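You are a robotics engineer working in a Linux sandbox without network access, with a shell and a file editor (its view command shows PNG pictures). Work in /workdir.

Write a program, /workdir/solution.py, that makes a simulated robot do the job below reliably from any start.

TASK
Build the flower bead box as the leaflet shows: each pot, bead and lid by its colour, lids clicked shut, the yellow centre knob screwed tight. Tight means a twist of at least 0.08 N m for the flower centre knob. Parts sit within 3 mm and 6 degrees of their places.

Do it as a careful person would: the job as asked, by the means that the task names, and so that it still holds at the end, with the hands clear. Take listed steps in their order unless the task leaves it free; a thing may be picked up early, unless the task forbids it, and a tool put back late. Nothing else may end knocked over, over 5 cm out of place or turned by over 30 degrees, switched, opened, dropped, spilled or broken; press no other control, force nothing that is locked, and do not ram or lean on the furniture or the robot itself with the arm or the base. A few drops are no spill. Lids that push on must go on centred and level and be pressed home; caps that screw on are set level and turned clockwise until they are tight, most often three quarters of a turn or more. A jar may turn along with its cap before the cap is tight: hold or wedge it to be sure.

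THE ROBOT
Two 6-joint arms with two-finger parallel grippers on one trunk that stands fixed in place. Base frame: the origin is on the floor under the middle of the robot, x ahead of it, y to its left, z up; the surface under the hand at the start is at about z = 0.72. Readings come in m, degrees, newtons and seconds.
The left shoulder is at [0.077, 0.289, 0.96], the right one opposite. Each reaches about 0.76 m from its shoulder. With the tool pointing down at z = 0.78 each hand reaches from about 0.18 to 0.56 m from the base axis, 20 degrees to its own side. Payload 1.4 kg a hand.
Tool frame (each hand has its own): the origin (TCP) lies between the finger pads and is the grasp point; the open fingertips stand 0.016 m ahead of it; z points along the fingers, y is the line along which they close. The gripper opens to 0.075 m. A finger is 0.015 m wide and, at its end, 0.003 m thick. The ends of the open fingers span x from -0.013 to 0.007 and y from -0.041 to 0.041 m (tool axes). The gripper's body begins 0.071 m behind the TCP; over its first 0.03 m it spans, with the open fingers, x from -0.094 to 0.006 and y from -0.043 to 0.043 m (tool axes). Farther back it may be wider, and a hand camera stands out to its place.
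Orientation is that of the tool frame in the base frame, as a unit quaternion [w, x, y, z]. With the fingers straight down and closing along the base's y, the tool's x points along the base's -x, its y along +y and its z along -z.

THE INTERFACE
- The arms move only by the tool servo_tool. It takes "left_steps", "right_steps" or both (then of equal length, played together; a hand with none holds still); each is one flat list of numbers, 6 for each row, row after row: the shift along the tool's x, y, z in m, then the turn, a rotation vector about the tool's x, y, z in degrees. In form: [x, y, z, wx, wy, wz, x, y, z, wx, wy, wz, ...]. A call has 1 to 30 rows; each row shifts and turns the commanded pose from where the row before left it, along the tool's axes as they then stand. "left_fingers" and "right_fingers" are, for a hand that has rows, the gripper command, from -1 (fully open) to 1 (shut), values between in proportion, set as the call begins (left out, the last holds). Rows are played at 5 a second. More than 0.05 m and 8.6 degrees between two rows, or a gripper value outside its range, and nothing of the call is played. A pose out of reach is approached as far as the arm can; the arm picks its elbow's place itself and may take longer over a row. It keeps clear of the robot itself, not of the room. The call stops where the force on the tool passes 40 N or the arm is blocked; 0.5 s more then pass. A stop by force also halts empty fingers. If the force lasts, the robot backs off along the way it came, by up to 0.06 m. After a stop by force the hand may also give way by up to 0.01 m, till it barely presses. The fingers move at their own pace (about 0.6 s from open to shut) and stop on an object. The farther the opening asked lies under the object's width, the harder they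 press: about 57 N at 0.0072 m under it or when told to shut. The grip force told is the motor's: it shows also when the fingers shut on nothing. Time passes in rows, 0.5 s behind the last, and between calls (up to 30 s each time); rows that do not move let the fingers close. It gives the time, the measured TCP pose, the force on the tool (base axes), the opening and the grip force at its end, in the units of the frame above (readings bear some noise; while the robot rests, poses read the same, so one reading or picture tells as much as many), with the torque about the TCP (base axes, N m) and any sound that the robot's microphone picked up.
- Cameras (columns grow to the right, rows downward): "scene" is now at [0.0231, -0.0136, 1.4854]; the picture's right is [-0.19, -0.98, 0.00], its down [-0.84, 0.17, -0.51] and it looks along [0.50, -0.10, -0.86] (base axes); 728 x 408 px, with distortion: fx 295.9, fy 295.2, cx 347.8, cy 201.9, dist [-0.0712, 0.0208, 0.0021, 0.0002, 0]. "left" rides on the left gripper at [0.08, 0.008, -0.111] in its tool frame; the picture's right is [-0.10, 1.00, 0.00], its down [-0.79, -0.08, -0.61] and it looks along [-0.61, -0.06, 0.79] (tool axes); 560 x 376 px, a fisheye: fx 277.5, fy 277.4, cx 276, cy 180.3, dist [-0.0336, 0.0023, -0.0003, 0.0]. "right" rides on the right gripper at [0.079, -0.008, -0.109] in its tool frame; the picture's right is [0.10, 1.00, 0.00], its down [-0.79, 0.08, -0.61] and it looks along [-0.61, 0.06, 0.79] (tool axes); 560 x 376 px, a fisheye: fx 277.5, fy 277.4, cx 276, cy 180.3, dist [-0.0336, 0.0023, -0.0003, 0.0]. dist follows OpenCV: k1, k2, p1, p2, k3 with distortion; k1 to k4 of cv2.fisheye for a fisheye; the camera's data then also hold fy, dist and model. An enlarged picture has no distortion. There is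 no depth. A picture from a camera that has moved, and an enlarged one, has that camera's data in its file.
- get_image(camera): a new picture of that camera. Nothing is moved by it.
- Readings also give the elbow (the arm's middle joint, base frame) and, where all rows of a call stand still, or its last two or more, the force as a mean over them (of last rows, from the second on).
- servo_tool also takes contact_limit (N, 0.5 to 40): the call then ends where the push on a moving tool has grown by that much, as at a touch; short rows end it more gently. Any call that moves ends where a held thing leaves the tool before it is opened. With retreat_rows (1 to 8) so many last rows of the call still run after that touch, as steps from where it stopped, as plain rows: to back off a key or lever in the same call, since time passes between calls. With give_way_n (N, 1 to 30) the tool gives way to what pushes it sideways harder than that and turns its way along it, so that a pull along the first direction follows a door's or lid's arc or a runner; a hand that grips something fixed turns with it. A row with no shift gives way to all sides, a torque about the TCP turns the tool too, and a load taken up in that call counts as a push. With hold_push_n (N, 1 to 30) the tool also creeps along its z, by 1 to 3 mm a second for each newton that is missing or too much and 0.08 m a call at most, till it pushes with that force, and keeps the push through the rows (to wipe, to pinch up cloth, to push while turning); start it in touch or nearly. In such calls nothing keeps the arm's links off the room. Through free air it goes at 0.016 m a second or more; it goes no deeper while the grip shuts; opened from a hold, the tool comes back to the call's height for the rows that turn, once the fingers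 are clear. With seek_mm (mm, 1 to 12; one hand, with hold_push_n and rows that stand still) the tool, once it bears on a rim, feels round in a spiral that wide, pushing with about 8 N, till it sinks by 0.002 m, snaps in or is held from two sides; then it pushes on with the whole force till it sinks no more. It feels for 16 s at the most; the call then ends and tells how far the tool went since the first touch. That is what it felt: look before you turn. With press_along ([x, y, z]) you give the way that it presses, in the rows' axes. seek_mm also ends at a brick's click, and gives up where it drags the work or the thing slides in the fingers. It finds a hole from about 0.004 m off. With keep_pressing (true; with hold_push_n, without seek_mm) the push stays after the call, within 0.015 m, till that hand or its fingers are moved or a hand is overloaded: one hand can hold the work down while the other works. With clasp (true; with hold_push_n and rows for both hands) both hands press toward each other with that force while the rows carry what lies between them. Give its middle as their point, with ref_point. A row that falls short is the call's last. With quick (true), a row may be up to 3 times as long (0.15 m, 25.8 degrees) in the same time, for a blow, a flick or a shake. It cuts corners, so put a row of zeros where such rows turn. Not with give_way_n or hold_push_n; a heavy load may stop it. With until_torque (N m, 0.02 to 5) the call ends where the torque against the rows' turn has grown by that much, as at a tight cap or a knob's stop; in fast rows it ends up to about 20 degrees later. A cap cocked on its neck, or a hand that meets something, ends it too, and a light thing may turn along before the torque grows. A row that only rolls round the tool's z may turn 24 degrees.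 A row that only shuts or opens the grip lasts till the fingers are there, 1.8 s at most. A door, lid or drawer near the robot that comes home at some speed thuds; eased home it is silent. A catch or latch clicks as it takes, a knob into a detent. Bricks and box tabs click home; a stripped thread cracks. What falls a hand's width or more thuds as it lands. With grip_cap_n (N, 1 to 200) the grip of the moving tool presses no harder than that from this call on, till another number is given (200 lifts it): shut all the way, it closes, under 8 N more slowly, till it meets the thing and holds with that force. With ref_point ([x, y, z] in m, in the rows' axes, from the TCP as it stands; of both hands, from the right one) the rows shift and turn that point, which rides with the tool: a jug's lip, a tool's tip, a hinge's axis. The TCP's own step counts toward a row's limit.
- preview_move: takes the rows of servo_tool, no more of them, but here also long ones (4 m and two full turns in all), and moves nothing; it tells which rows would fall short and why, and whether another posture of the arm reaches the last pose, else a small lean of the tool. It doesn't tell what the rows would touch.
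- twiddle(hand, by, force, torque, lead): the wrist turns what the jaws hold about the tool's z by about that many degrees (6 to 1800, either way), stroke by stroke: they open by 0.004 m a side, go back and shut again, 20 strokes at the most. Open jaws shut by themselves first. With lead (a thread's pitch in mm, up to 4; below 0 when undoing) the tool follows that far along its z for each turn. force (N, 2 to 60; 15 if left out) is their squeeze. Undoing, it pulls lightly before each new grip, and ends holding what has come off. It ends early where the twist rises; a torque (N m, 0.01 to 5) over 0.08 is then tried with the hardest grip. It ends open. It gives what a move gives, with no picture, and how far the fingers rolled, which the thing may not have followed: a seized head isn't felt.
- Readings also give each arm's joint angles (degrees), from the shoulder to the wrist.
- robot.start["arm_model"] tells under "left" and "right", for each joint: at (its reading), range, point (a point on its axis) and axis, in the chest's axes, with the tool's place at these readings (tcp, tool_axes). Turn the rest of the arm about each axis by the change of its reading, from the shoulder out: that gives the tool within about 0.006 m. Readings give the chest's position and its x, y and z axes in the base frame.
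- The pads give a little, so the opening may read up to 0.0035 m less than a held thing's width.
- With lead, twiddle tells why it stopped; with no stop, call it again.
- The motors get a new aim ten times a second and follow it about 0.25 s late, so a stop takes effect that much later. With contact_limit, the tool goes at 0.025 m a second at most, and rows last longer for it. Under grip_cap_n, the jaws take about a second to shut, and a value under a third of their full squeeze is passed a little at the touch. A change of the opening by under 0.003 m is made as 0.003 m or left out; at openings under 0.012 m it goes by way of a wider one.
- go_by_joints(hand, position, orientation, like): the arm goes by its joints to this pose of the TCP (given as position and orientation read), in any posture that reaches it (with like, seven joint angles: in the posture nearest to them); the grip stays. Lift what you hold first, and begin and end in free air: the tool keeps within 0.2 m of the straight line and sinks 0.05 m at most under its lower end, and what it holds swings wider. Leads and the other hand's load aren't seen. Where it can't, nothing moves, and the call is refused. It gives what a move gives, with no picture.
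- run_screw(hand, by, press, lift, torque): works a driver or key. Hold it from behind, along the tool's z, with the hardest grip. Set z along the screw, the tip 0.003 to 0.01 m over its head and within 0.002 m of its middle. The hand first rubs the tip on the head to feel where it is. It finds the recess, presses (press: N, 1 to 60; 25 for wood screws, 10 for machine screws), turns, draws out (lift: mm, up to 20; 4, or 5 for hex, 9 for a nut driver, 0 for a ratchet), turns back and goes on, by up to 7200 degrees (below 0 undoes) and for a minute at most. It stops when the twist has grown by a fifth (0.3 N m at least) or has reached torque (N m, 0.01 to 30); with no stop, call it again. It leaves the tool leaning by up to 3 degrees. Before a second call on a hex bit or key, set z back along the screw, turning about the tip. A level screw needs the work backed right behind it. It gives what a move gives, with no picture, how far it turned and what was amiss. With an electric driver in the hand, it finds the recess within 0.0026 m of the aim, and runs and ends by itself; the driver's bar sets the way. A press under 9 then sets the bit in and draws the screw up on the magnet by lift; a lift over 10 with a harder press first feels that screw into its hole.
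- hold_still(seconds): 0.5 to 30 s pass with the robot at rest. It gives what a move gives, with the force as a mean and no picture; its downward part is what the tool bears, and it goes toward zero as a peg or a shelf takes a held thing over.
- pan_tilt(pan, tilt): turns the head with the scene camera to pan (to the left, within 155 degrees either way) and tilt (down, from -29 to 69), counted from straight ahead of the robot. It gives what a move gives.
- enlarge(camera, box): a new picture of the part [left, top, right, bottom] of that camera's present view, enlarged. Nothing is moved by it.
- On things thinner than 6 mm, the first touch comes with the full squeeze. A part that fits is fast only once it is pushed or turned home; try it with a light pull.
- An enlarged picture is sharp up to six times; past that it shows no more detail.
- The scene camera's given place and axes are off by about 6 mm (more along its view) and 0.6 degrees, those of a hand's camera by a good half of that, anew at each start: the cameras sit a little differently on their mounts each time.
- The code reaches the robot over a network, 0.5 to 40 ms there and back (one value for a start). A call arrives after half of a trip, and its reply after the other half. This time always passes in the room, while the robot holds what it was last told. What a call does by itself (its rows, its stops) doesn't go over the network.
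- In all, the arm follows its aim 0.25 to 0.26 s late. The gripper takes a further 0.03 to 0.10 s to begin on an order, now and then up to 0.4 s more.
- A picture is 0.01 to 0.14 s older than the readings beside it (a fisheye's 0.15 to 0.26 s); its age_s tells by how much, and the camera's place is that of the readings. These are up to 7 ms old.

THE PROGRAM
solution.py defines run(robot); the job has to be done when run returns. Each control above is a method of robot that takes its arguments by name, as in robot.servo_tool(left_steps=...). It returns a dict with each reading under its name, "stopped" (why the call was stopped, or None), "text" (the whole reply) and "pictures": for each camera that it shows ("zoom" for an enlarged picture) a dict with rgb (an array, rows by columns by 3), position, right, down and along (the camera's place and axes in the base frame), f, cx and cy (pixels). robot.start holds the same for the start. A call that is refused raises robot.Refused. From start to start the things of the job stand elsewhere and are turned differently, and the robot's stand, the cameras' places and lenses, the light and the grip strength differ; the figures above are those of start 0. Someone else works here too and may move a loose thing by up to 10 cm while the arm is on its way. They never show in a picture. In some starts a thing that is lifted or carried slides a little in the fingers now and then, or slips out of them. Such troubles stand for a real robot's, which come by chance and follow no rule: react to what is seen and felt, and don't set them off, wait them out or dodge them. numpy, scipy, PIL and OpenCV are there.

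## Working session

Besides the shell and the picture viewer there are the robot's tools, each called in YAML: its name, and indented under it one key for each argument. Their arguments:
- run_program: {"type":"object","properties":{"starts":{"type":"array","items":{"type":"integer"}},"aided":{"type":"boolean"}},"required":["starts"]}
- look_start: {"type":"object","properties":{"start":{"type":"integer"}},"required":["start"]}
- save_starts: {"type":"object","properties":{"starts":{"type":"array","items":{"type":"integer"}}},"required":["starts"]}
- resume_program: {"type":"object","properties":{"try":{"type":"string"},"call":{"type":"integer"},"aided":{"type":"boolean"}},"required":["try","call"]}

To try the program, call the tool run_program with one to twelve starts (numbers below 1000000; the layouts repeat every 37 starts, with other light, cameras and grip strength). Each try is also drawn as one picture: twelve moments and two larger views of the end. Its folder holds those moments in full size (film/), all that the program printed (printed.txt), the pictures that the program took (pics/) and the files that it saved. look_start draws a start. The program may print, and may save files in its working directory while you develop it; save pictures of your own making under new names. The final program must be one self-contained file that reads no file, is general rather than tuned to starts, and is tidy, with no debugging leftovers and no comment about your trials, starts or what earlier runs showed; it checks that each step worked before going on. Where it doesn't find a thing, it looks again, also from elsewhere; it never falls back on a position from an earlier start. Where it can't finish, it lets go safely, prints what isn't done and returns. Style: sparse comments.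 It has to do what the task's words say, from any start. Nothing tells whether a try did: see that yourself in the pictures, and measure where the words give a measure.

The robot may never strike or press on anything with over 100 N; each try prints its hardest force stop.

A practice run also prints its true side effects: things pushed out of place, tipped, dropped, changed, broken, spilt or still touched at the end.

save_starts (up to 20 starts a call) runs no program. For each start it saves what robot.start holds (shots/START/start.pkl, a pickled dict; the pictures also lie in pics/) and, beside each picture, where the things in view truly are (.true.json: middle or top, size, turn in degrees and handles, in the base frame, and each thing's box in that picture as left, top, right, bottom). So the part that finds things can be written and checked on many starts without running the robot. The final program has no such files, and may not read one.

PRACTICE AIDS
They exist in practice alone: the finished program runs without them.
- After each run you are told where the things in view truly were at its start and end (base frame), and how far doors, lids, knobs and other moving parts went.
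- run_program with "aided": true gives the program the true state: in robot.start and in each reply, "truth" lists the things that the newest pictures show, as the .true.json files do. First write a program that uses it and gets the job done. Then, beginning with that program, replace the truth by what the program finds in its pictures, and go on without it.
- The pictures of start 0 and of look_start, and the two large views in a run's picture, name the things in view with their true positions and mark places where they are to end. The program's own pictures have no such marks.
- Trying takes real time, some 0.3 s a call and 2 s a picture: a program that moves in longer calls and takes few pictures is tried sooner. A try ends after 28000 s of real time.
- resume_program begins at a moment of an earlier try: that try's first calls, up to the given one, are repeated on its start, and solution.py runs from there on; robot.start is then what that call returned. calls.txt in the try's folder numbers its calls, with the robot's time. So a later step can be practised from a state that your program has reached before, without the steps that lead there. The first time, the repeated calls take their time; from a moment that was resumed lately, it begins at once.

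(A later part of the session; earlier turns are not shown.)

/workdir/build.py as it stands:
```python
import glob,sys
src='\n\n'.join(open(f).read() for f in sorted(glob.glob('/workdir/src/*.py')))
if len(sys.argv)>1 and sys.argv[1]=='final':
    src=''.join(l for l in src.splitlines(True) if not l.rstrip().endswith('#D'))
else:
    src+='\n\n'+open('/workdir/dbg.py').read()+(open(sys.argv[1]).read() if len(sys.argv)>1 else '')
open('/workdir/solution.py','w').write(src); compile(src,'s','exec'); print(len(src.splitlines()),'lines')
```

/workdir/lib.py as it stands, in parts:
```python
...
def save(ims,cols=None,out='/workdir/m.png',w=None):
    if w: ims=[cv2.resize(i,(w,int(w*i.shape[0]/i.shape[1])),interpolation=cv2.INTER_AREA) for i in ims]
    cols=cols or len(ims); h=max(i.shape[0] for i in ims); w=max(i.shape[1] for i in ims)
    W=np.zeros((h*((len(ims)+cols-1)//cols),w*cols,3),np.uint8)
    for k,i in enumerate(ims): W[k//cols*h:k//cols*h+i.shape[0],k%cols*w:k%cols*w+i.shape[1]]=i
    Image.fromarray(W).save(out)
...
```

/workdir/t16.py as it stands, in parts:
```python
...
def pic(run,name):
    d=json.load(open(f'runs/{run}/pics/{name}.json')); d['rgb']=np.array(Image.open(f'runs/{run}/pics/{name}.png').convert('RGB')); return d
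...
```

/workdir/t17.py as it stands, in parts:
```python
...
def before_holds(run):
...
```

run_program:
  starts: [32,33,34,35,36,207,213,224,231,240,252,263]

```text
start 32: the program ran to its end; ended at 1467 s after 1022 calls; force stops 0; side effects: none; picture: runs/034_start32/film.png
truly, at the start (base frame, m): flower box foot middle [0.526, -0.08, 0.751], turned -90.0 degrees; round bead middle [0.322, 0.068, 0.728], turned -29.0 degrees; petal pot middle [0.45, 0.203, 0.738], turned -120.0 degrees; petal pot middle [0.535, 0.246, 0.738], turned -50.0 degrees; round bead middle [0.346, -0.214, 0.728], turned -102.0 degrees; round bead middle [0.422, -0.219, 0.734], turned 122.0 degrees; petal pot middle [0.543, 0.145, 0.738], turned 96.0 degrees; petal pot middle [0.504, 0.06, 0.738], turned 162.0 degrees; round bead middle [0.413, -0.048, 0.734], turned -62.0 degrees; petal pot middle [0.449, 0.289, 0.738], turned -80.0 degrees; round bead middle [0.357, 0.125, 0.728], turned -97.0 degrees; petal lid middle [0.449, -0.307, 0.738], turned -75.0 degrees; petal lid middle [0.535, -0.412, 0.738], turned -125.0 degrees; petal lid middle [0.539, -0.234, 0.738], turned -100.0 degrees; petal lid middle [0.54, -0.323, 0.738], turned -65.0 degrees; petal lid middle [0.449, -0.388, 0.738], turned -110.0 degrees
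truly, at the end (base frame, m): flower box foot middle [0.309, -0.001, 0.745], turned -18.0 degrees; round bead middle [0.326, 0.049, 0.743], turned 46.0 degrees; petal pot middle [0.36, -0.007, 0.743], turned -89.0 degrees; petal pot middle [0.265, 0.024, 0.743], turned 54.0 degrees; round bead middle [0.367, -0.007, 0.743], turned -106.0 degrees; round bead middle [0.326, -0.062, 0.743], turned 54.0 degrees; petal pot middle [0.324, 0.043, 0.743], turned -18.0 degrees; petal pot middle [0.264, -0.037, 0.743], turned 126.0 degrees; petal pot middle [0.324, -0.057, 0.743], turned -162.0 degrees; round bead middle [0.26, 0.028, 0.743], turned 121.0 degrees; petal lid middle [0.324, 0.043, 0.761], turned -19.0 degrees; petal lid middle [0.36, -0.007, 0.761], turned -89.0 degrees; petal lid middle [0.324, -0.057, 0.761], turned -162.0 degrees; petal lid middle [0.264, -0.037, 0.761], turned 127.0 degrees; petal lid middle [0.265, 0.024, 0.761], turned 54.0 degrees; flower centre knob middle [0.307, -0.007, 0.769], turned 43.0 degrees
Trouble with finding the parts: the foot has moved
The box is built.

start 33: the program ran to its end; ended at 1627 s after 1118 calls; force stops 0; side effects: none; picture: runs/034_start33/film.png
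truly, at the start (base frame, m): flower box foot middle [0.576, -0.03, 0.751], turned -90.0 degrees; round bead middle [0.419, 0.146, 0.728], turned -86.0 degrees; petal pot middle [0.487, 0.232, 0.738], turned 89.0 degrees; petal pot middle [0.585, 0.296, 0.738], turned -50.0 degrees; round bead middle [0.419, -0.207, 0.728], turned 146.0 degrees; round bead middle [0.513, -0.161, 0.734], turned -153.0 degrees; petal pot middle [0.589, 0.212, 0.738], turned -105.0 degrees; petal pot middle [0.589, 0.123, 0.738], turned -70.0 degrees; round bead middle [0.372, 0.126, 0.728], turned 69.0 degrees; petal pot middle [0.499, 0.339, 0.738], turned -80.0 degrees; round bead middle [0.403, 0.232, 0.728], turned -161.0 degrees; petal lid middle [0.494, -0.24, 0.738], turned 43.0 degrees; petal lid middle [0.585, -0.362, 0.738], turned -125.0 degrees; petal lid middle [0.589, -0.184, 0.738], turned -100.0 degrees; petal lid middle [0.59, -0.273, 0.738], turned -65.0 degrees; petal lid middle [0.499, -0.338, 0.738], turned -110.0 degrees
truly, at the end (base frame, m): flower box foot middle [0.345, -0.002, 0.745], turned -88.0 degrees; round bead middle [0.398, -0.001, 0.743], turned -38.0 degrees; petal pot middle [0.357, -0.052, 0.743], turned -159.0 degrees; petal pot middle [0.354, 0.049, 0.743], turned -17.0 degrees; round bead middle [0.359, -0.058, 0.743], turned 76.0 degrees; round bead middle [0.292, -0.039, 0.743], turned -114.0 degrees; petal pot middle [0.392, -0.001, 0.743], turned -88.0 degrees; petal pot middle [0.295, 0.028, 0.743], turned 56.0 degrees; round bead middle [0.291, 0.031, 0.743], turned -145.0 degrees; petal pot middle [0.297, -0.035, 0.743], turned 127.0 degrees; petal lid middle [0.392, -0.001, 0.761], turned -89.0 degrees; petal lid middle [0.357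, -0.052, 0.761], turned -159.0 degrees; petal lid middle [0.297, -0.035, 0.761], turned 127.0 degrees; petal lid middle [0.295, 0.028, 0.761], turned 55.0 degrees; petal lid middle [0.354, 0.049, 0.761], turned -17.0 degrees; flower centre knob middle [0.339, -0.002, 0.769], turned 7.0 degrees
Trouble with the red bead: the red bead is not where it was
The box is built.

start 34: the program ran to its end; ended at 1328 s after 920 calls; force stops 0; side effects: none; picture: runs/034_start34/film.png
truly, at the start (base frame, m): flower box foot middle [0.476, 0.02, 0.751], turned -90.0 degrees; round bead middle [0.416, 0.19, 0.734], turned 51.0 degrees; petal pot middle [0.4, 0.303, 0.738], turned -120.0 degrees; petal pot middle [0.476, 0.338, 0.738], turned -5.0 degrees; round bead middle [0.395, -0.145, 0.734], turned -90.0 degrees; round bead middle [0.313, -0.137, 0.728], turned 29.0 degrees; petal pot middle [0.489, 0.262, 0.738], turned -105.0 degrees; petal pot middle [0.489, 0.173, 0.738], turned -70.0 degrees; round bead middle [0.287, 0.214, 0.728], turned -115.0 degrees; petal pot middle [0.401, 0.422, 0.738], turned 62.0 degrees; round bead middle [0.3, 0.272, 0.728], turned 44.0 degrees; petal lid middle [0.399, -0.207, 0.738], turned -75.0 degrees; petal lid middle [0.485, -0.312, 0.738], turned -125.0 degrees; petal lid middle [0.452, -0.127, 0.738], turned -93.0 degrees; petal lid middle [0.483, -0.224, 0.738], turned 72.0 degrees; petal lid middle [0.399, -0.288, 0.738], turned -110.0 degrees
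truly, at the end (base frame, m): flower box foot middle [0.426, 0.016, 0.751], turned -91.0 degrees; round bead middle [0.479, 0.016, 0.749], turned 96.0 degrees; petal pot middle [0.436, -0.034, 0.749], turned -162.0 degrees; petal pot middle [0.437, 0.066, 0.749], turned -18.0 degrees; round bead middle [0.438, -0.039, 0.749], turned -162.0 degrees; round bead middle [0.372, -0.017, 0.749], turned -113.0 degrees; petal pot middle [0.473, 0.016, 0.749], turned -91.0 degrees; petal pot middle [0.378, 0.048, 0.749], turned 53.0 degrees; round bead middle [0.374, 0.051, 0.749], turned 87.0 degrees; petal pot middle [0.377, -0.014, 0.749], turned 125.0 degrees; round bead middle [0.439, 0.072, 0.749], turned 117.0 degrees; petal lid middle [0.473, 0.016, 0.767], turned -90.0 degrees; petal lid middle [0.436, -0.034, 0.767], turned -162.0 degrees; petal lid middle [0.377, -0.014, 0.767], turned 125.0 degrees; petal lid middle [0.378, 0.048, 0.767], turned 54.0 degrees; petal lid middle [0.437, 0.066, 0.767], turned -19.0 degrees
Trouble with the teal pot: the teal pot is not where it was
The box is built.

start 35: the program ran to its end; ended at 1356 s after 953 calls; force stops 0; side effects: none; picture: runs/034_start35/film.png
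truly, at the start (base frame, m): flower box foot middle [0.362, 0.012, 0.751], turned -180.0 degrees; round bead middle [0.309, 0.165, 0.728], turned -70.0 degrees; petal pot middle [0.4, 0.303, 0.738], turned -120.0 degrees; petal pot middle [0.485, 0.346, 0.738], turned -50.0 degrees; round bead middle [0.395, -0.145, 0.734], turned -90.0 degrees; round bead middle [0.316, -0.105, 0.728], turned -56.0 degrees; petal pot middle [0.489, 0.262, 0.738], turned -105.0 degrees; petal pot middle [0.489, 0.173, 0.738], turned -70.0 degrees; round bead middle [0.4, 0.14, 0.734], turned -178.0 degrees; petal pot middle [0.389, 0.421, 0.738], turned 23.0 degrees; round bead middle [0.395, 0.235, 0.734], turned -90.0 degrees; petal lid middle [0.399, -0.207, 0.738], turned -75.0 degrees; petal lid middle [0.485, -0.312, 0.738], turned -125.0 degrees; petal lid middle [0.488, -0.149, 0.738], turned 79.0 degrees; petal lid middle [0.49, -0.223, 0.738], turned -65.0 degrees; petal lid middle [0.378, -0.322, 0.738], turned -164.0 degrees
truly, at the end (base frame, m): flower box foot middle [0.422, -0.017, 0.751], turned -162.0 degrees; round bead middle [0.438, -0.068, 0.749], turned -73.0 degrees; petal pot middle [0.378, -0.042, 0.749], turned 126.0 degrees; petal pot middle [0.474, -0.011, 0.749], turned -89.0 degrees; round bead middle [0.373, -0.046, 0.749], turned 126.0 degrees; round bead middle [0.372, 0.024, 0.749], turned 88.0 degrees; petal pot middle [0.437, -0.062, 0.749], turned -162.0 degrees; petal pot middle [0.437, 0.039, 0.749], turned -18.0 degrees; round bead middle [0.438, 0.044, 0.749], turned -106.0 degrees; petal pot middle [0.377, 0.02, 0.749], turned 54.0 degrees; petal lid middle [0.437, -0.062, 0.767], turned -161.0 degrees; petal lid middle [0.378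, -0.042, 0.767], turned 126.0 degrees; petal lid middle [0.377, 0.02, 0.767], turned 54.0 degrees; petal lid middle [0.437, 0.039, 0.767], turned -19.0 degrees; petal lid middle [0.474, -0.012, 0.767], turned -89.0 degrees; flower centre knob middle [0.421, -0.011, 0.775], turned 68.0 degrees
The box is built.

start 36: the program ran to its end; ended at 1675 s after 1200 calls; force stops 0; side effects: none; picture: runs/034_start36/film.png
truly, at the start (base frame, m): flower box foot middle [0.476, -0.08, 0.751], turned -90.0 degrees; round bead middle [0.387, 0.047, 0.734], turned 79.0 degrees; petal pot middle [0.377, 0.198, 0.738], turned -132.0 degrees; petal pot middle [0.485, 0.246, 0.738], turned -50.0 degrees; round bead middle [0.325, -0.294, 0.728], turned -170.0 degrees; round bead middle [0.409, -0.207, 0.734], turned 2.0 degrees; petal pot middle [0.489, 0.162, 0.738], turned -105.0 degrees; petal pot middle [0.489, 0.073, 0.738], turned -70.0 degrees; round bead middle [0.323, -0.051, 0.728], turned 23.0 degrees; petal pot middle [0.399, 0.289, 0.738], turned -80.0 degrees; round bead middle [0.413, 0.125, 0.734], turned -132.0 degrees; petal lid middle [0.399, -0.307, 0.738], turned -75.0 degrees; petal lid middle [0.485, -0.412, 0.738], turned -125.0 degrees; petal lid middle [0.489, -0.234, 0.738], turned -100.0 degrees; petal lid middle [0.49, -0.323, 0.738], turned -65.0 degrees; petal lid middle [0.399, -0.388, 0.738], turned -110.0 degrees
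truly, at the end (base frame, m): flower box foot middle [0.42, -0.015, 0.751], turned -91.0 degrees; petal pot middle [0.431, -0.066, 0.749], turned -163.0 degrees; petal pot middle [0.432, 0.034, 0.749], turned -19.0 degrees; round bead middle [0.433, -0.072, 0.749], turned 118.0 degrees; round bead middle [0.367, -0.049, 0.749], turned -141.0 degrees; petal pot middle [0.468, -0.017, 0.749], turned -91.0 degrees; petal pot middle [0.373, 0.016, 0.749], turned 53.0 degrees; round bead middle [0.368, 0.019, 0.749], turned -153.0 degrees; petal pot middle [0.372, -0.046, 0.749], turned 125.0 degrees; round bead middle [0.433, 0.04, 0.749], turned -61.0 degrees; petal lid middle [0.468, -0.017, 0.767], turned -90.0 degrees; petal lid middle [0.431, -0.066, 0.767], turned -163.0 degrees; petal lid middle [0.372, -0.046, 0.767], turned 125.0 degrees; petal lid middle [0.373, 0.016, 0.767], turned 54.0 degrees; petal lid middle [0.432, 0.034, 0.767], turned -19.0 degrees; flower centre knob middle [0.415, -0.015, 0.775], turned -42.0 degrees
The box is built.

start 207: the program ran to its end; ended at 1381 s after 931 calls; force stops 0; side effects: none; picture: runs/034_start207/film.png
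truly, at the start (base frame, m): flower box foot middle [0.526, 0.07, 0.751], turned -90.0 degrees; round bead middle [0.264, 0.2, 0.728], turned -55.0 degrees; petal pot middle [0.456, 0.36, 0.738], turned -16.0 degrees; petal pot middle [0.55, 0.392, 0.738], turned 168.0 degrees; round bead middle [0.47, -0.086, 0.734], turned -40.0 degrees; round bead middle [0.347, -0.077, 0.728], turned -142.0 degrees; petal pot middle [0.524, 0.286, 0.738], turned 2.0 degrees; petal pot middle [0.533, 0.206, 0.738], turned -106.0 degrees; round bead middle [0.368, 0.135, 0.728], turned -150.0 degrees; petal pot middle [0.449, 0.439, 0.738], turned -80.0 degrees; round bead middle [0.407, 0.275, 0.734], turned 129.0 degrees; petal lid middle [0.438, -0.152, 0.738], turned -166.0 degrees; petal lid middle [0.535, -0.262, 0.738], turned -125.0 degrees; petal lid middle [0.539, -0.084, 0.738], turned -100.0 degrees; petal lid middle [0.54, -0.173, 0.738], turned -65.0 degrees; petal lid middle [0.449, -0.238, 0.738], turned -110.0 degrees
truly, at the end (base frame, m): flower box foot middle [0.312, -0.004, 0.745], turned -89.0 degrees; round bead middle [0.364, -0.004, 0.743], turned -56.0 degrees; petal pot middle [0.323, -0.054, 0.743], turned -161.0 degrees; petal pot middle [0.322, 0.046, 0.743], turned -17.0 degrees; round bead middle [0.259, -0.039, 0.743], turned 75.0 degrees; petal pot middle [0.359, -0.004, 0.743], turned -89.0 degrees; petal pot middle [0.263, 0.026, 0.743], turned 54.0 degrees; round bead middle [0.257, 0.029, 0.743], turned -5.0 degrees; petal pot middle [0.264, -0.036, 0.743], turned 127.0 degrees; petal lid middle [0.359, -0.004, 0.761], turned -89.0 degrees; petal lid middle [0.323, -0.054, 0.761], turned -161.0 degrees; petal lid middle [0.264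, -0.036, 0.761], turned 127.0 degrees; petal lid middle [0.263, 0.026, 0.761], turned 54.0 degrees; petal lid middle [0.322, 0.046, 0.761], turned -18.0 degrees; flower centre knob middle [0.306, -0.004, 0.769], turned -132.0 degrees
The box is built.

start 213: the program ran to its end; ended at 1495 s after 1012 calls; force stops 0; side effects: none; picture: runs/034_start213/film.png
truly, at the start (base frame, m): flower box foot middle [0.526, -0.08, 0.751], turned -90.0 degrees; round bead middle [0.358, 0.069, 0.728], turned -53.0 degrees; petal pot middle [0.45, 0.203, 0.738], turned -120.0 degrees; petal pot middle [0.535, 0.246, 0.738], turned -50.0 degrees; round bead middle [0.375, -0.283, 0.728], turned -29.0 degrees; round bead middle [0.409, -0.173, 0.734], turned -78.0 degrees; petal pot middle [0.537, 0.164, 0.738], turned 113.0 degrees; petal pot middle [0.532, 0.093, 0.738], turned -91.0 degrees; round bead middle [0.394, -0.028, 0.728], turned 98.0 degrees; petal pot middle [0.446, 0.31, 0.738], turned 19.0 degrees; round bead middle [0.371, 0.124, 0.728], turned -165.0 degrees; petal lid middle [0.449, -0.307, 0.738], turned -75.0 degrees; petal lid middle [0.535, -0.412, 0.738], turned -125.0 degrees; petal lid middle [0.539, -0.234, 0.738], turned -100.0 degrees; petal lid middle [0.54, -0.323, 0.738], turned -65.0 degrees; petal lid middle [0.424, -0.394, 0.738], turned -152.0 degrees
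truly, at the end (base frame, m): flower box foot middle [0.315, -0.004, 0.745], turned -18.0 degrees; round bead middle [0.331, 0.046, 0.743], turned 18.0 degrees; petal pot middle [0.366, -0.009, 0.743], turned -90.0 degrees; petal pot middle [0.271, 0.022, 0.743], turned 53.0 degrees; round bead middle [0.372, -0.009, 0.743], turned -29.0 degrees; round bead middle [0.331, -0.064, 0.743], turned -64.0 degrees; petal pot middle [0.33, 0.041, 0.743], turned -18.0 degrees; petal pot middle [0.27, -0.04, 0.743], turned 126.0 degrees; petal pot middle [0.329, -0.059, 0.743], turned -161.0 degrees; round bead middle [0.266, 0.025, 0.743], turned 113.0 degrees; petal lid middle [0.33, 0.041, 0.761], turned -18.0 degrees; petal lid middle [0.366, -0.009, 0.761], turned -89.0 degrees; petal lid middle [0.329, -0.059, 0.761], turned -161.0 degrees; petal lid middle [0.27, -0.039, 0.761], turned 126.0 degrees; petal lid middle [0.271, 0.022, 0.761], turned 53.0 degrees; flower centre knob middle [0.313, -0.009, 0.769], turned 120.0 degrees
Trouble with finding the parts: the foot has moved
The box is built.

start 224: the program ran to its end; ended at 1270 s after 890 calls; force stops 0; side effects: none; picture: runs/034_start224/film.png
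truly, at the start (base frame, m): flower box foot middle [0.526, 0.07, 0.751], turned -90.0 degrees; round bead middle [0.424, 0.218, 0.734], turned 5.0 degrees; petal pot middle [0.45, 0.353, 0.738], turned -120.0 degrees; petal pot middle [0.535, 0.396, 0.738], turned -50.0 degrees; round bead middle [0.358, -0.111, 0.728], turned -20.0 degrees; round bead middle [0.435, -0.045, 0.734], turned -90.0 degrees; petal pot middle [0.539, 0.312, 0.738], turned -105.0 degrees; petal pot middle [0.539, 0.223, 0.738], turned -70.0 degrees; round bead middle [0.435, 0.185, 0.734], turned -90.0 degrees; petal pot middle [0.44, 0.448, 0.738], turned 11.0 degrees; round bead middle [0.478, 0.269, 0.734], turned 99.0 degrees; petal lid middle [0.435, -0.122, 0.738], turned -68.0 degrees; petal lid middle [0.535, -0.262, 0.738], turned -125.0 degrees; petal lid middle [0.523, -0.081, 0.738], turned -58.0 degrees; petal lid middle [0.54, -0.173, 0.738], turned -65.0 degrees; petal lid middle [0.449, -0.238, 0.738], turned -110.0 degrees
truly, at the end (base frame, m): flower box foot middle [0.314, 0.01, 0.745], turned -163.0 degrees; petal pot middle [0.269, -0.015, 0.743], turned 126.0 degrees; petal pot middle [0.365, 0.015, 0.743], turned -90.0 degrees; round bead middle [0.263, -0.019, 0.743], turned -46.0 degrees; petal pot middle [0.328, -0.035, 0.743], turned -163.0 degrees; petal pot middle [0.329, 0.065, 0.743], turned -20.0 degrees; round bead middle [0.332, 0.071, 0.743], turned -20.0 degrees; petal pot middle [0.269, 0.047, 0.743], turned 53.0 degrees; petal lid middle [0.328, -0.035, 0.761], turned -163.0 degrees; petal lid middle [0.269, -0.015, 0.761], turned 126.0 degrees; petal lid middle [0.269, 0.047, 0.761], turned 53.0 degrees; petal lid middle [0.329, 0.065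, 0.761], turned -20.0 degrees; petal lid middle [0.365, 0.015, 0.761], turned -90.0 degrees; flower centre knob middle [0.312, 0.015, 0.769], turned -26.0 degrees
The box is built.

start 231: the program ran to its end; ended at 1464 s after 998 calls; force stops 0; side effects: none; picture: runs/034_start231/film.png
truly, at the start (base frame, m): flower box foot middle [0.476, -0.13, 0.751], turned -90.0 degrees; round bead middle [0.321, 0.044, 0.728], turned 120.0 degrees; petal pot middle [0.4, 0.153, 0.738], turned -120.0 degrees; petal pot middle [0.485, 0.196, 0.738], turned -50.0 degrees; round bead middle [0.333, -0.286, 0.728], turned -79.0 degrees; round bead middle [0.36, -0.22, 0.734], turned -132.0 degrees; petal pot middle [0.489, 0.112, 0.738], turned -105.0 degrees; petal pot middle [0.457, 0.015, 0.738], turned 46.0 degrees; round bead middle [0.385, -0.015, 0.734], turned -90.0 degrees; petal pot middle [0.408, 0.273, 0.738], turned 11.0 degrees; round bead middle [0.181, -0.022, 0.728], turned 90.0 degrees; petal lid middle [0.399, -0.357, 0.738], turned -75.0 degrees; petal lid middle [0.494, -0.477, 0.738], turned -73.0 degrees; petal lid middle [0.489, -0.284, 0.738], turned -100.0 degrees; petal lid middle [0.49, -0.373, 0.738], turned -65.0 degrees; petal lid middle [0.399, -0.438, 0.738], turned -110.0 degrees
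truly, at the end (base frame, m): flower box foot middle [0.426, -0.022, 0.751], turned -90.0 degrees; petal pot middle [0.437, -0.073, 0.749], turned -162.0 degrees; petal pot middle [0.436, 0.028, 0.749], turned -18.0 degrees; round bead middle [0.438, -0.079, 0.749], turned -153.0 degrees; round bead middle [0.372, -0.057, 0.749], turned 83.0 degrees; petal pot middle [0.473, -0.023, 0.749], turned -90.0 degrees; petal pot middle [0.377, 0.009, 0.749], turned 53.0 degrees; petal pot middle [0.377, -0.053, 0.749], turned 126.0 degrees; round bead middle [0.438, 0.034, 0.749], turned -109.0 degrees; petal lid middle [0.473, -0.023, 0.767], turned -90.0 degrees; petal lid middle [0.437, -0.073, 0.767], turned -162.0 degrees; petal lid middle [0.377, -0.053, 0.767], turned 126.0 degrees; petal lid middle [0.377, 0.009, 0.767], turned 53.0 degrees; petal lid middle [0.436, 0.028, 0.767], turned -18.0 degrees; flower centre knob middle [0.42, -0.022, 0.775], turned -111.0 degrees
Trouble with the teal lid: the teal lid is not where it was
The box is built.

start 240: the program ran to its end; ended at 1494 s after 1032 calls; force stops 0; side effects: none; picture: runs/034_start240/film.png
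truly, at the start (base frame, m): flower box foot middle [0.476, 0.02, 0.751], turned -90.0 degrees; round bead middle [0.295, 0.14, 0.728], turned 12.0 degrees; petal pot middle [0.387, 0.311, 0.738], turned -17.0 degrees; petal pot middle [0.485, 0.346, 0.738], turned -50.0 degrees; round bead middle [0.297, -0.163, 0.728], turned -167.0 degrees; round bead middle [0.385, -0.095, 0.734], turned -90.0 degrees; petal pot middle [0.489, 0.262, 0.738], turned -105.0 degrees; petal pot middle [0.46, 0.172, 0.738], turned -117.0 degrees; round bead middle [0.356, 0.055, 0.734], turned 97.0 degrees; petal pot middle [0.399, 0.389, 0.738], turned -80.0 degrees; round bead middle [0.189, 0.145, 0.728], turned 48.0 degrees; petal lid middle [0.395, -0.156, 0.738], turned 178.0 degrees; petal lid middle [0.485, -0.312, 0.738], turned -125.0 degrees; petal lid middle [0.489, -0.134, 0.738], turned -100.0 degrees; petal lid middle [0.49, -0.223, 0.738], turned -65.0 degrees; petal lid middle [0.399, -0.288, 0.738], turned -110.0 degrees
truly, at the end (base frame, m): flower box foot middle [0.43, 0.037, 0.751], turned -89.0 degrees; round bead middle [0.483, 0.038, 0.749], turned 11.0 degrees; petal pot middle [0.442, -0.013, 0.749], turned -161.0 degrees; petal pot middle [0.44, 0.088, 0.749], turned -17.0 degrees; round bead middle [0.445, -0.018, 0.749], turned 168.0 degrees; round bead middle [0.378, 0.001, 0.749], turned 130.0 degrees; petal pot middle [0.477, 0.038, 0.749], turned -88.0 degrees; petal pot middle [0.382, 0.067, 0.749], turned 55.0 degrees; round bead middle [0.377, 0.071, 0.749], turned -17.0 degrees; petal pot middle [0.383, 0.005, 0.749], turned 127.0 degrees; round bead middle [0.442, 0.093, 0.749], turned -130.0 degrees; petal lid middle [0.477, 0.038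, 0.767], turned -88.0 degrees; petal lid middle [0.442, -0.013, 0.767], turned -160.0 degrees; petal lid middle [0.383, 0.005, 0.767], turned 127.0 degrees; petal lid middle [0.382, 0.067, 0.767], turned 55.0 degrees; petal lid middle [0.44, 0.088, 0.767], turned -17.0 degrees
The box is built.

start 252: the program ran to its end; ended at 1415 s after 1003 calls; force stops 0; side effects: none; picture: runs/034_start252/film.png
truly, at the start (base frame, m): flower box foot middle [0.576, 0.02, 0.751], turned -90.0 degrees; round bead middle [0.444, 0.173, 0.728], turned 177.0 degrees; petal pot middle [0.502, 0.315, 0.738], turned -12.0 degrees; petal pot middle [0.585, 0.346, 0.738], turned -50.0 degrees; round bead middle [0.415, -0.105, 0.728], turned -70.0 degrees; round bead middle [0.477, -0.12, 0.734], turned 92.0 degrees; petal pot middle [0.589, 0.262, 0.738], turned -105.0 degrees; petal pot middle [0.589, 0.173, 0.738], turned -70.0 degrees; round bead middle [0.462, 0.103, 0.734], turned 82.0 degrees; petal pot middle [0.539, 0.435, 0.738], turned 129.0 degrees; round bead middle [0.36, 0.181, 0.728], turned -94.0 degrees; petal lid middle [0.499, -0.207, 0.738], turned -75.0 degrees; petal lid middle [0.585, -0.312, 0.738], turned -125.0 degrees; petal lid middle [0.589, -0.134, 0.738], turned -100.0 degrees; petal lid middle [0.59, -0.223, 0.738], turned -65.0 degrees; petal lid middle [0.499, -0.288, 0.738], turned -110.0 degrees
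truly, at the end (base frame, m): flower box foot middle [0.332, 0.005, 0.745], turned -161.0 degrees; round bead middle [0.35, -0.045, 0.743], turned -149.0 degrees; petal pot middle [0.288, -0.021, 0.743], turned 126.0 degrees; petal pot middle [0.383, 0.011, 0.743], turned -89.0 degrees; round bead middle [0.282, -0.025, 0.743], turned 146.0 degrees; petal pot middle [0.347, -0.04, 0.743], turned -161.0 degrees; petal pot middle [0.345, 0.061, 0.743], turned -17.0 degrees; round bead middle [0.347, 0.067, 0.743], turned 170.0 degrees; petal pot middle [0.287, 0.04, 0.743], turned 56.0 degrees; round bead middle [0.389, 0.011, 0.743], turned -93.0 degrees; petal lid middle [0.347, -0.04, 0.761], turned -161.0 degrees; petal lid middle [0.288, -0.021, 0.761], turned 126.0 degrees; petal lid middle [0.287, 0.04, 0.761], turned 56.0 degrees; petal lid middle [0.345, 0.061, 0.761], turned -18.0 degrees; petal lid middle [0.383, 0.011, 0.761], turned -89.0 degrees; flower centre knob middle [0.33, 0.01, 0.769], turned 77.0 degrees
Trouble with the red pot: the red pot is not where it was
The box is built.

start 263: the program ran to its end; ended at 1546 s after 1105 calls; force stops 0; side effects: none; picture: runs/034_start263/film.png
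truly, at the start (base frame, m): flower box foot middle [0.526, -0.08, 0.751], turned -90.0 degrees; round bead middle [0.39, 0.131, 0.728], turned -159.0 degrees; petal pot middle [0.45, 0.203, 0.738], turned -120.0 degrees; petal pot middle [0.534, 0.253, 0.738], turned -7.0 degrees; round bead middle [0.475, -0.218, 0.734], turned -97.0 degrees; round bead middle [0.409, -0.167, 0.734], turned 93.0 degrees; petal pot middle [0.539, 0.162, 0.738], turned -105.0 degrees; petal pot middle [0.539, 0.073, 0.738], turned -70.0 degrees; round bead middle [0.411, -0.01, 0.734], turned -160.0 degrees; petal pot middle [0.5, 0.342, 0.738], turned 54.0 degrees; round bead middle [0.445, 0.135, 0.734], turned -90.0 degrees; petal lid middle [0.449, -0.307, 0.738], turned -75.0 degrees; petal lid middle [0.535, -0.412, 0.738], turned -125.0 degrees; petal lid middle [0.539, -0.234, 0.738], turned -100.0 degrees; petal lid middle [0.541, -0.309, 0.738], turned -17.0 degrees; petal lid middle [0.449, -0.388, 0.738], turned -110.0 degrees
truly, at the end (base frame, m): flower box foot middle [0.308, 0.003, 0.745], turned -91.0 degrees; round bead middle [0.36, 0.002, 0.743], turned -158.0 degrees; petal pot middle [0.318, -0.047, 0.743], turned -161.0 degrees; petal pot middle [0.319, 0.053, 0.743], turned -19.0 degrees; round bead middle [0.321, -0.053, 0.743], turned -167.0 degrees; round bead middle [0.255, -0.031, 0.743], turned -56.0 degrees; petal pot middle [0.355, 0.003, 0.743], turned -91.0 degrees; petal pot middle [0.259, 0.035, 0.743], turned 53.0 degrees; petal pot middle [0.259, -0.028, 0.743], turned 126.0 degrees; round bead middle [0.321, 0.058, 0.743], turned -21.0 degrees; petal lid middle [0.355, 0.003, 0.761], turned -91.0 degrees; petal lid middle [0.318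, -0.047, 0.761], turned -162.0 degrees; petal lid middle [0.259, -0.028, 0.761], turned 126.0 degrees; petal lid middle [0.259, 0.035, 0.761], turned 53.0 degrees; petal lid middle [0.319, 0.053, 0.761], turned -19.0 degrees; flower centre knob middle [0.302, 0.003, 0.769], turned 9.0 degrees
Trouble with the red bead: the red bead is not where it was
Trouble with the blue lid: the blue lid does not go in
The box is built.
```

```bash
cd /workdir; ls runs/034_start32 runs/034_start32/film; tail -5 runs/034_start32/calls.txt | cut -c1-300; cat runs/034_start32/printed.txt; ls runs/034_start32/pics | tail -4; cat t16.py t17.py | head -60
```

```text
runs/034_start32:
calls.txt
film
film.png
pics
printed.txt
solution.py

runs/034_start32/film:
00_0s.png
01_44s.png
02_83s.png
03_137s.png
04_224s.png
05_356s.png
06_488s.png
07_668s.png
08_828s.png
09_1021s.png
10_1193s.png
11_1467s.png
1018 1457.3 s servo_tool
1019 1458.3 s servo_tool
1020 1459.0 s go_by_joints
1021 1465.6 s servo_tool
1022 1466.7 s servo_tool
Trouble with finding the parts: the foot has moved
The box is built.
982_zoom.json
982_zoom.png
994_zoom.json
994_zoom.png
from lib import *
import json,lib
lib.log=lambda *a:None
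def pic(run,name):
    d=json.load(open(f'runs/{run}/pics/{name}.json')); d['rgb']=np.array(Image.open(f'runs/{run}/pics/{name}.png').convert('RGB')); return d
src=open('dbg.py').read()
exec(src[src.index('def restore'):])
lib.show=lambda *a:None
class Rb: pass
def offline(run,names):
    job=restore(Rb(),'runs/030_start124/ck_thepurplepot.pkl'); t=job.table
    for a in job.arms: a.stick=np.zeros((2,6)); a.error=np.zeros(12)
    for p in t.parts.values(): p.pose=p.fitted=None
    t.lens=Picture(pic(run,[f[:-5] for f in sorted(os.listdir(f'runs/{run}/pics')) if f.endswith('scene.json')][1])); t.find_mat(t.lens)
    return job,[Picture(pic(run,n+'_zoom'),t.lens.white) for n in names]
if __name__=='__main__':
    job,P=offline('032_start22',[str(n) for n in range(501,507)]); t=job.table
    print(t.front,t.back,t.mat_centre,t.mat_axes)
    for c in COLOURS: t.parts['pot',c].fitted=t.parts['pot',c].home
    t.parts['bead','red'].fitted=t.parts['bead','red'].home
    t.find_foot(P); print(origin(t.foot.pose))
    for p,T in t.find_loose(P).items(): p.put(T); print(p,origin(T),t.off_mat(origin(T)))
    p=t.parts['bead','purple']
    print([job.plan.holding(a,p,p.frame).min() for a in job.arms])
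    save([P[2].rgb,P[5].rgb],1)
from t16 import *
def before_holds(run):
    calls=[l.split() for l in open(f'runs/{run}/calls.txt')]
    looks=[c for c in calls if c[3] in('enlarge','get_image')]
    names=sorted(f[:-5] for f in os.listdir(f'runs/{run}/pics') if f.endswith('.json') and not f.startswith('000'))
    names.sort(key=lambda n:int(n.split('_')[0]))
    assert len(names)==len(looks),(len(names),len(looks))
    out=[]
    for c in calls:
        if c[3]=='hold_still':
            k=max(i for i,l in enumerate(looks) if int(l[0])<int(c[0])); out.append((c[0],c[1],names[k],names[k+1:k+7]))
    return out
if __name__=='__main__':
    ims=[]
    for run in ('032_start24','032_start30','032_start29'):
        for c,t,n,sv in before_holds(run):
            print(run,c,t,n,sv); ims.append(pic(run,n)['rgb'])
    save(ims,5,w=300)
```

View /workdir/runs/034_start34/film.png

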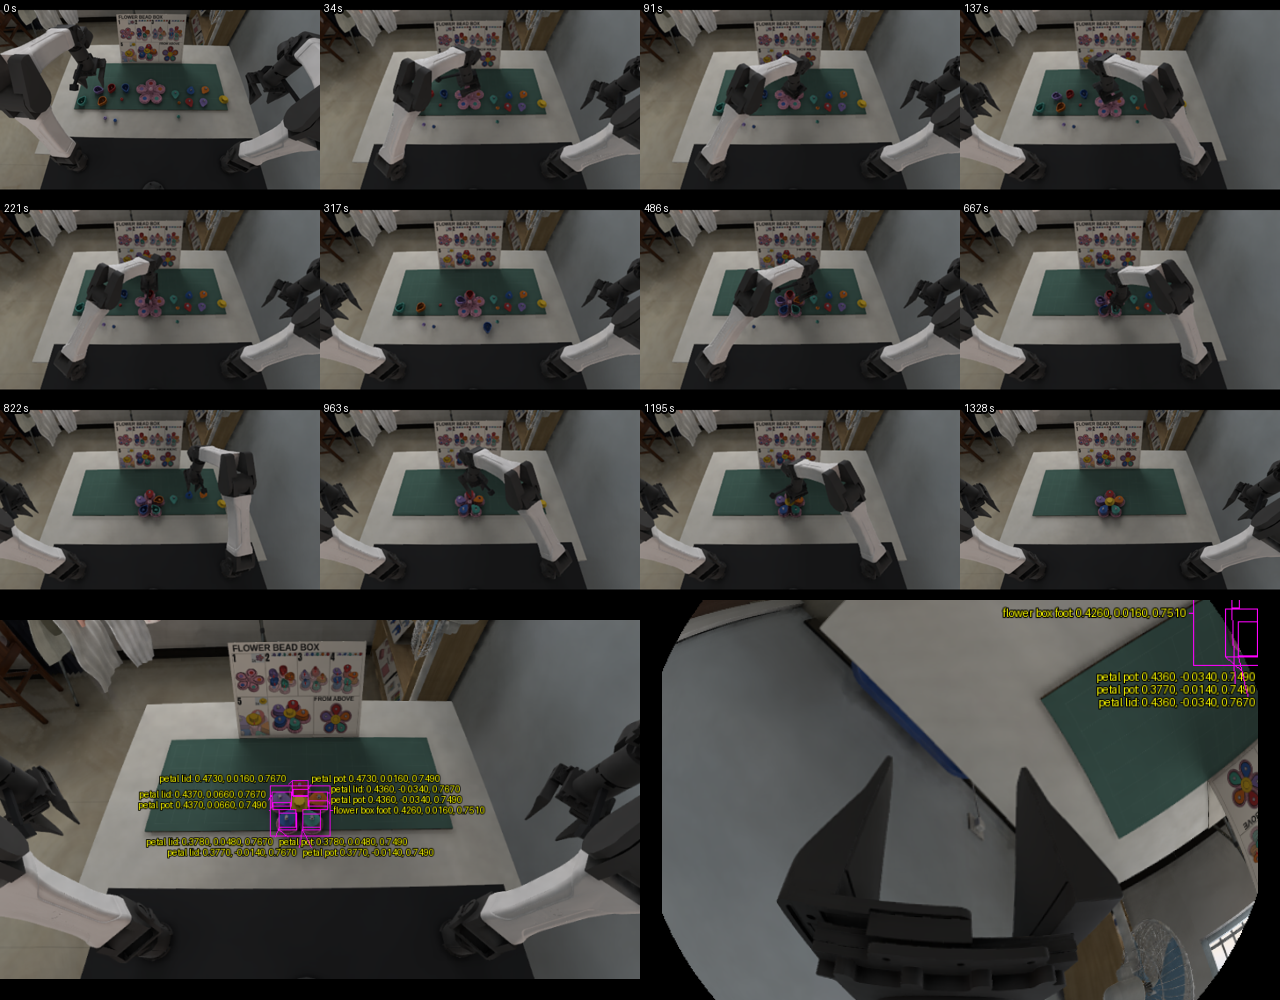

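```bash
cd /workdir && cat > t26.py <<'E'
from t17 import *
import sys
R=sys.argv[1]
runs=sorted((os.path.basename(r) for r in glob.glob(f'runs/{R}_start*')),key=lambda r:int(r.split('start')[1]))
ends=[];tr=[]
for run in runs:
    names=sorted((f[:-5] for f in os.listdir(f'runs/{run}/pics') if f.endswith('.json') and not f.startswith('000')),key=lambda n:int(n.split('_')[0]))
    im=pic(run,names[-1])['rgb'].copy(); im=cv2.resize(im,(400,400)); cv2.putText(im,run,(5,25),0,0.8,(255,255,255),2); ends.append(im)
    for c,t,n,sv in before_holds(run):
        print(run,c,t,n,sv); im=cv2.resize(pic(run,n)['rgb'],(400,400)); cv2.putText(im,run+' '+n,(5,25),0,0.7,(255,255,0),2); tr.append(im)
save(ends,4,w=380); os.rename('m.png','m1.png')
if tr: save(tr,4,w=380); os.rename('m.png','m2.png')
E
python3 t26.py 034
```

```text
034_start32 37 48.0 043_zoom ['045_zoom', '046_zoom', '047_zoom', '048_zoom', '049_zoom', '050_zoom']
034_start33 449 610.5 494_zoom ['500_zoom', '501_zoom', '502_zoom', '503_zoom', '504_zoom', '505_zoom']
034_start34 272 380.3 307_zoom ['313_zoom', '314_zoom', '315_zoom', '316_zoom', '317_zoom', '318_zoom']
034_start213 61 80.5 072_zoom ['074_zoom', '075_zoom', '076_zoom', '077_zoom', '078_zoom', '079_zoom']
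034_start231 697 968.3 752_zoom ['758_zoom', '759_zoom', '760_zoom', '761_zoom', '762_zoom', '763_zoom']
034_start252 138 196.3 162_zoom ['169_zoom', '170_zoom', '171_zoom', '172_zoom', '173_zoom', '174_zoom']
034_start263 369 501.1 408_zoom ['415_zoom', '416_zoom', '417_zoom', '418_zoom', '419_zoom', '420_zoom']
034_start263 727 958.8 778_zoom ['798_zoom', '799_zoom', '800_zoom', '801_zoom', '802_zoom', '803_zoom']
```

View /workdir/m1.png

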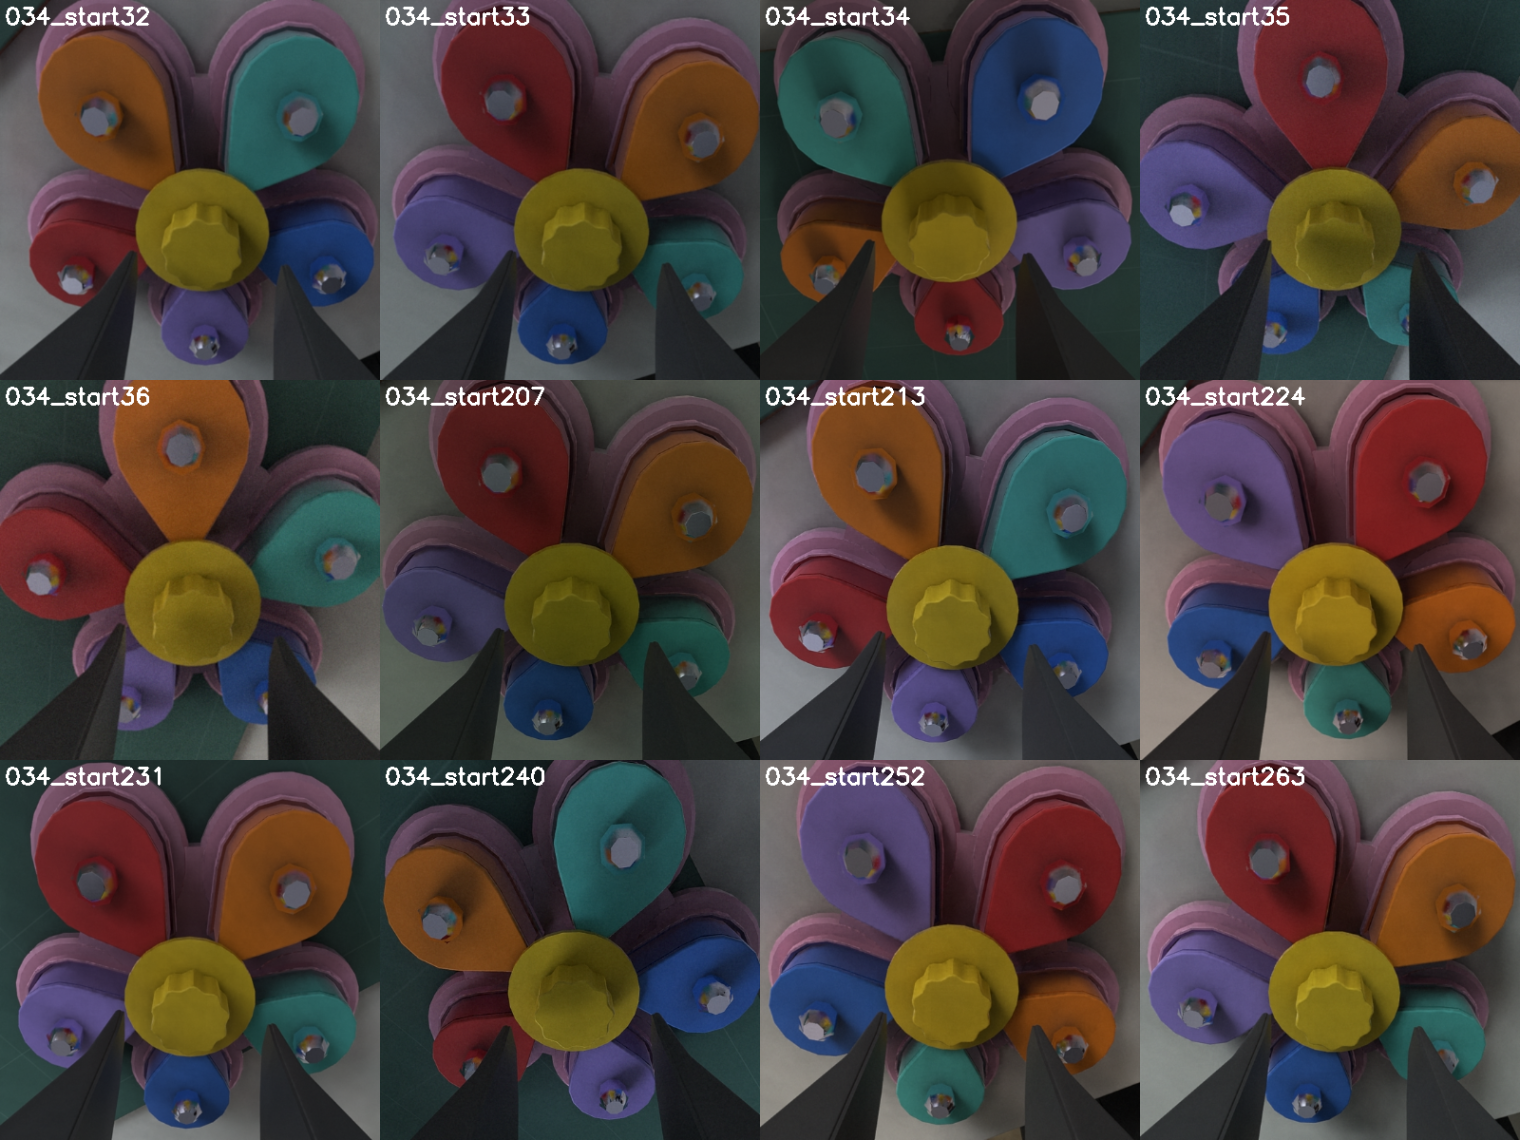

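View /workdir/m2.png

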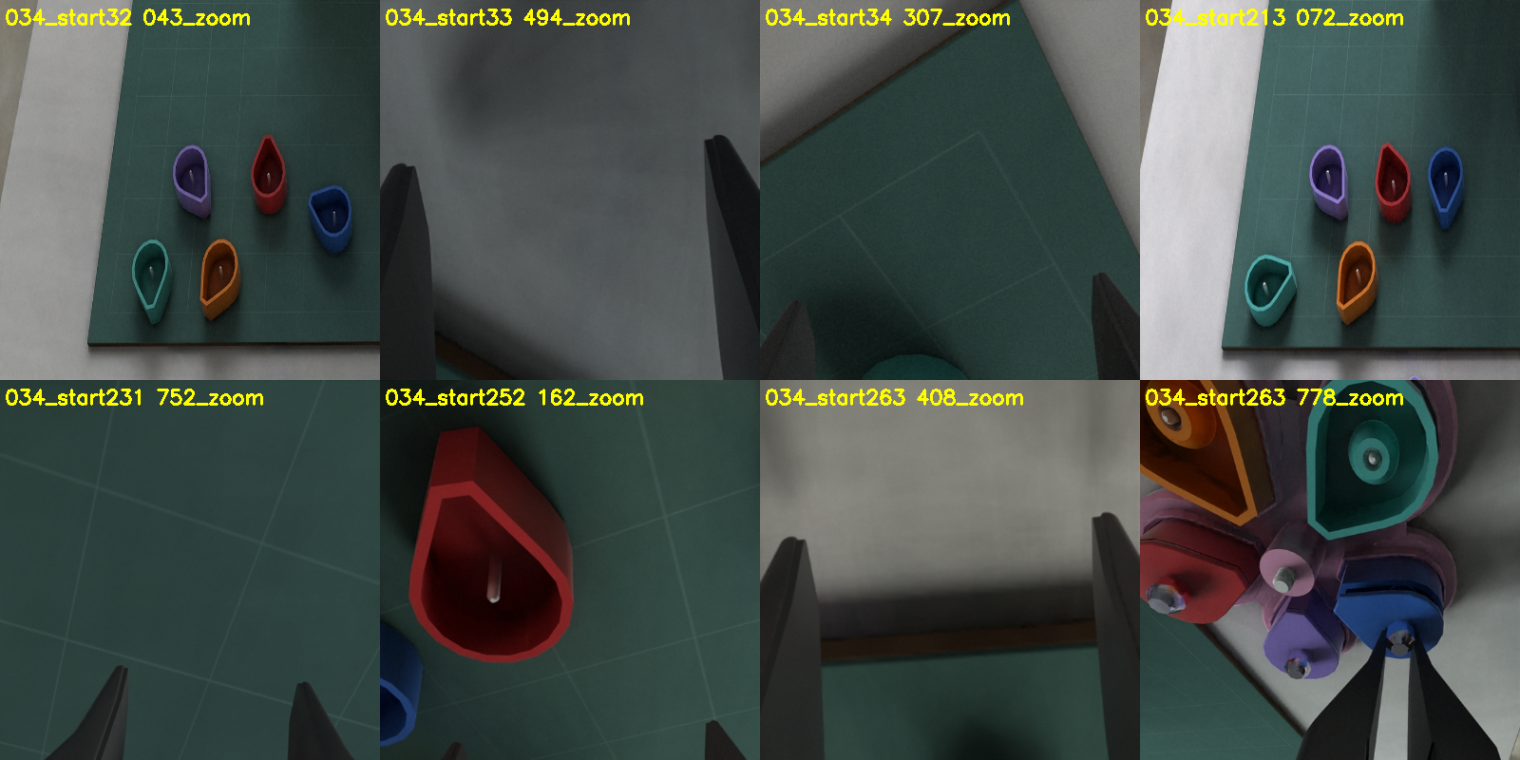

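```bash
cd /workdir && cat stats.py | head -70; grep -h TROUBLE runs/0{28,30,33}_*/log.txt | cut -d' ' -f3- | sed -E 's/(red|purple|blue|teal|orange) //' | sort | uniq -c | sort -rn; python3 build.py drv3.py; cat drv3.py
```

```text
import sys,glob,re,collections,numpy as np
np.set_printoptions(precision=2,suppress=True,linewidth=200)
def nums(s): return [float(x) for x in re.findall(r'-?\d+\.?\d*(?:e-?\d+)?',s)]
S=collections.defaultdict(list)
for f in sorted(glob.glob('/workdir/runs/%s*/log.txt'%sys.argv[1])):
    run=f.split('/')[-2]; step=None; sunk=[]; looks=0; press=[]
    for l in open(f):
        w=l.split()
        if len(w)<2: continue
        if w[1] in('STEP','END'):
            if step and sunk:
                k=step.split()[-1]; S[k,'n'].append(len(sunk)); S[k,'looks'].append(looks); S[k,'sunk'].append(sunk[-1]); S[k,'time'].append(float(w[0])-t0)
                if press: S[k,'press'].append(press[-1])
                if len(sunk)>1: print(run,t0,step,[np.array(s[:3]).round(1).tolist() for s in sunk])
            step=l.split('STEP')[-1].split('real')[0].strip(); sunk=[]; looks=0; press=[]; t0=float(w[0])
        elif w[1]=='sunk': sunk.append(nums(l.split('sunk')[1]))
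        elif w[1]=='miss': looks+=1
        elif w[1]=='press': press.append(float(w[2]))
        elif w[1]=='FITTED': S[w[3],'fitted'].append(nums(l.split(w[3])[1]))
for k,v in sorted(S.items()):
    v=np.array(v); print(k,len(v),'mean',v.mean(0).round(2),'sd',v.std(0).round(2),'min',v.min(0).round(2),'max',v.max(0).round(2)) if v.ndim==1 else print(k,len(v),'\n   mean',v.mean(0),'sd',v.std(0),'\n   min',v.min(0),'max',v.max(0))
      7 the lid does not go in
      7 no way to bring the pot
      6 the pot is not where it was
      6 the foot is not where it was
      3 the bead is not where it was
      2 the foot has moved
      2 no room to turn the knob
      1 the yellow knob does not line up
      1 the thread does not take
      1 the lid is not where it was
      1 stopped in row 24 (left hand): the held thing left the tool; the commanded pose is now the measuone
1860 lines

RESUME = None
STRIP = False
T0 = time.time()
def strip_test(job):
    log('STRIP TEST')
    centre = origin(job.foot.pose @ HOME["knob"])
    arm = min(job.arms, key=lambda arm: apart(origin(arm.pose), centre))
    first, last = job.plan.sweep(arm, centre)
    yaw = job.regrip(arm, first)
    for k in range(22):
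        arm.follow(job.arc(arm, yaw - 4 * k, yaw - 4 * k - 4), 0.038, push=14)
        arm.play([arm.aim] * 4)
        log("  strip", arm.q[5].round(1), (arm.aim - arm.q)[5].round(2), arm.reply[arm.hand + "_moment"][2], arm.reply[arm.hand + "_wrist_force"])
    arm.play([arm.q] * 2, 52 * MM)
    arm.move(raised(arm.pose, 0.03), 0.01)
    job.gauge(arm)
def run(robot):
    robot = Counted(robot)
    job = restore(robot, RESUME) if RESUME else Job(robot)
    try:
        job.build()
        print("The box is built.")
        if STRIP and int(origin(job.foot.pose)[1] * 1e6) % 2: strip_test(job)
    except (Trouble, robot.Refused) as trouble:
        print("Stopped: %s. Not done: %s." % (trouble, job.undone()[:1]))
    except Exception:
        print(traceback.format_exc()[-900:]); log(traceback.format_exc())
    finally:
        log('END real', round(time.time() - T0), 'cpu', round(time.process_time()))
        job.let_go()
```

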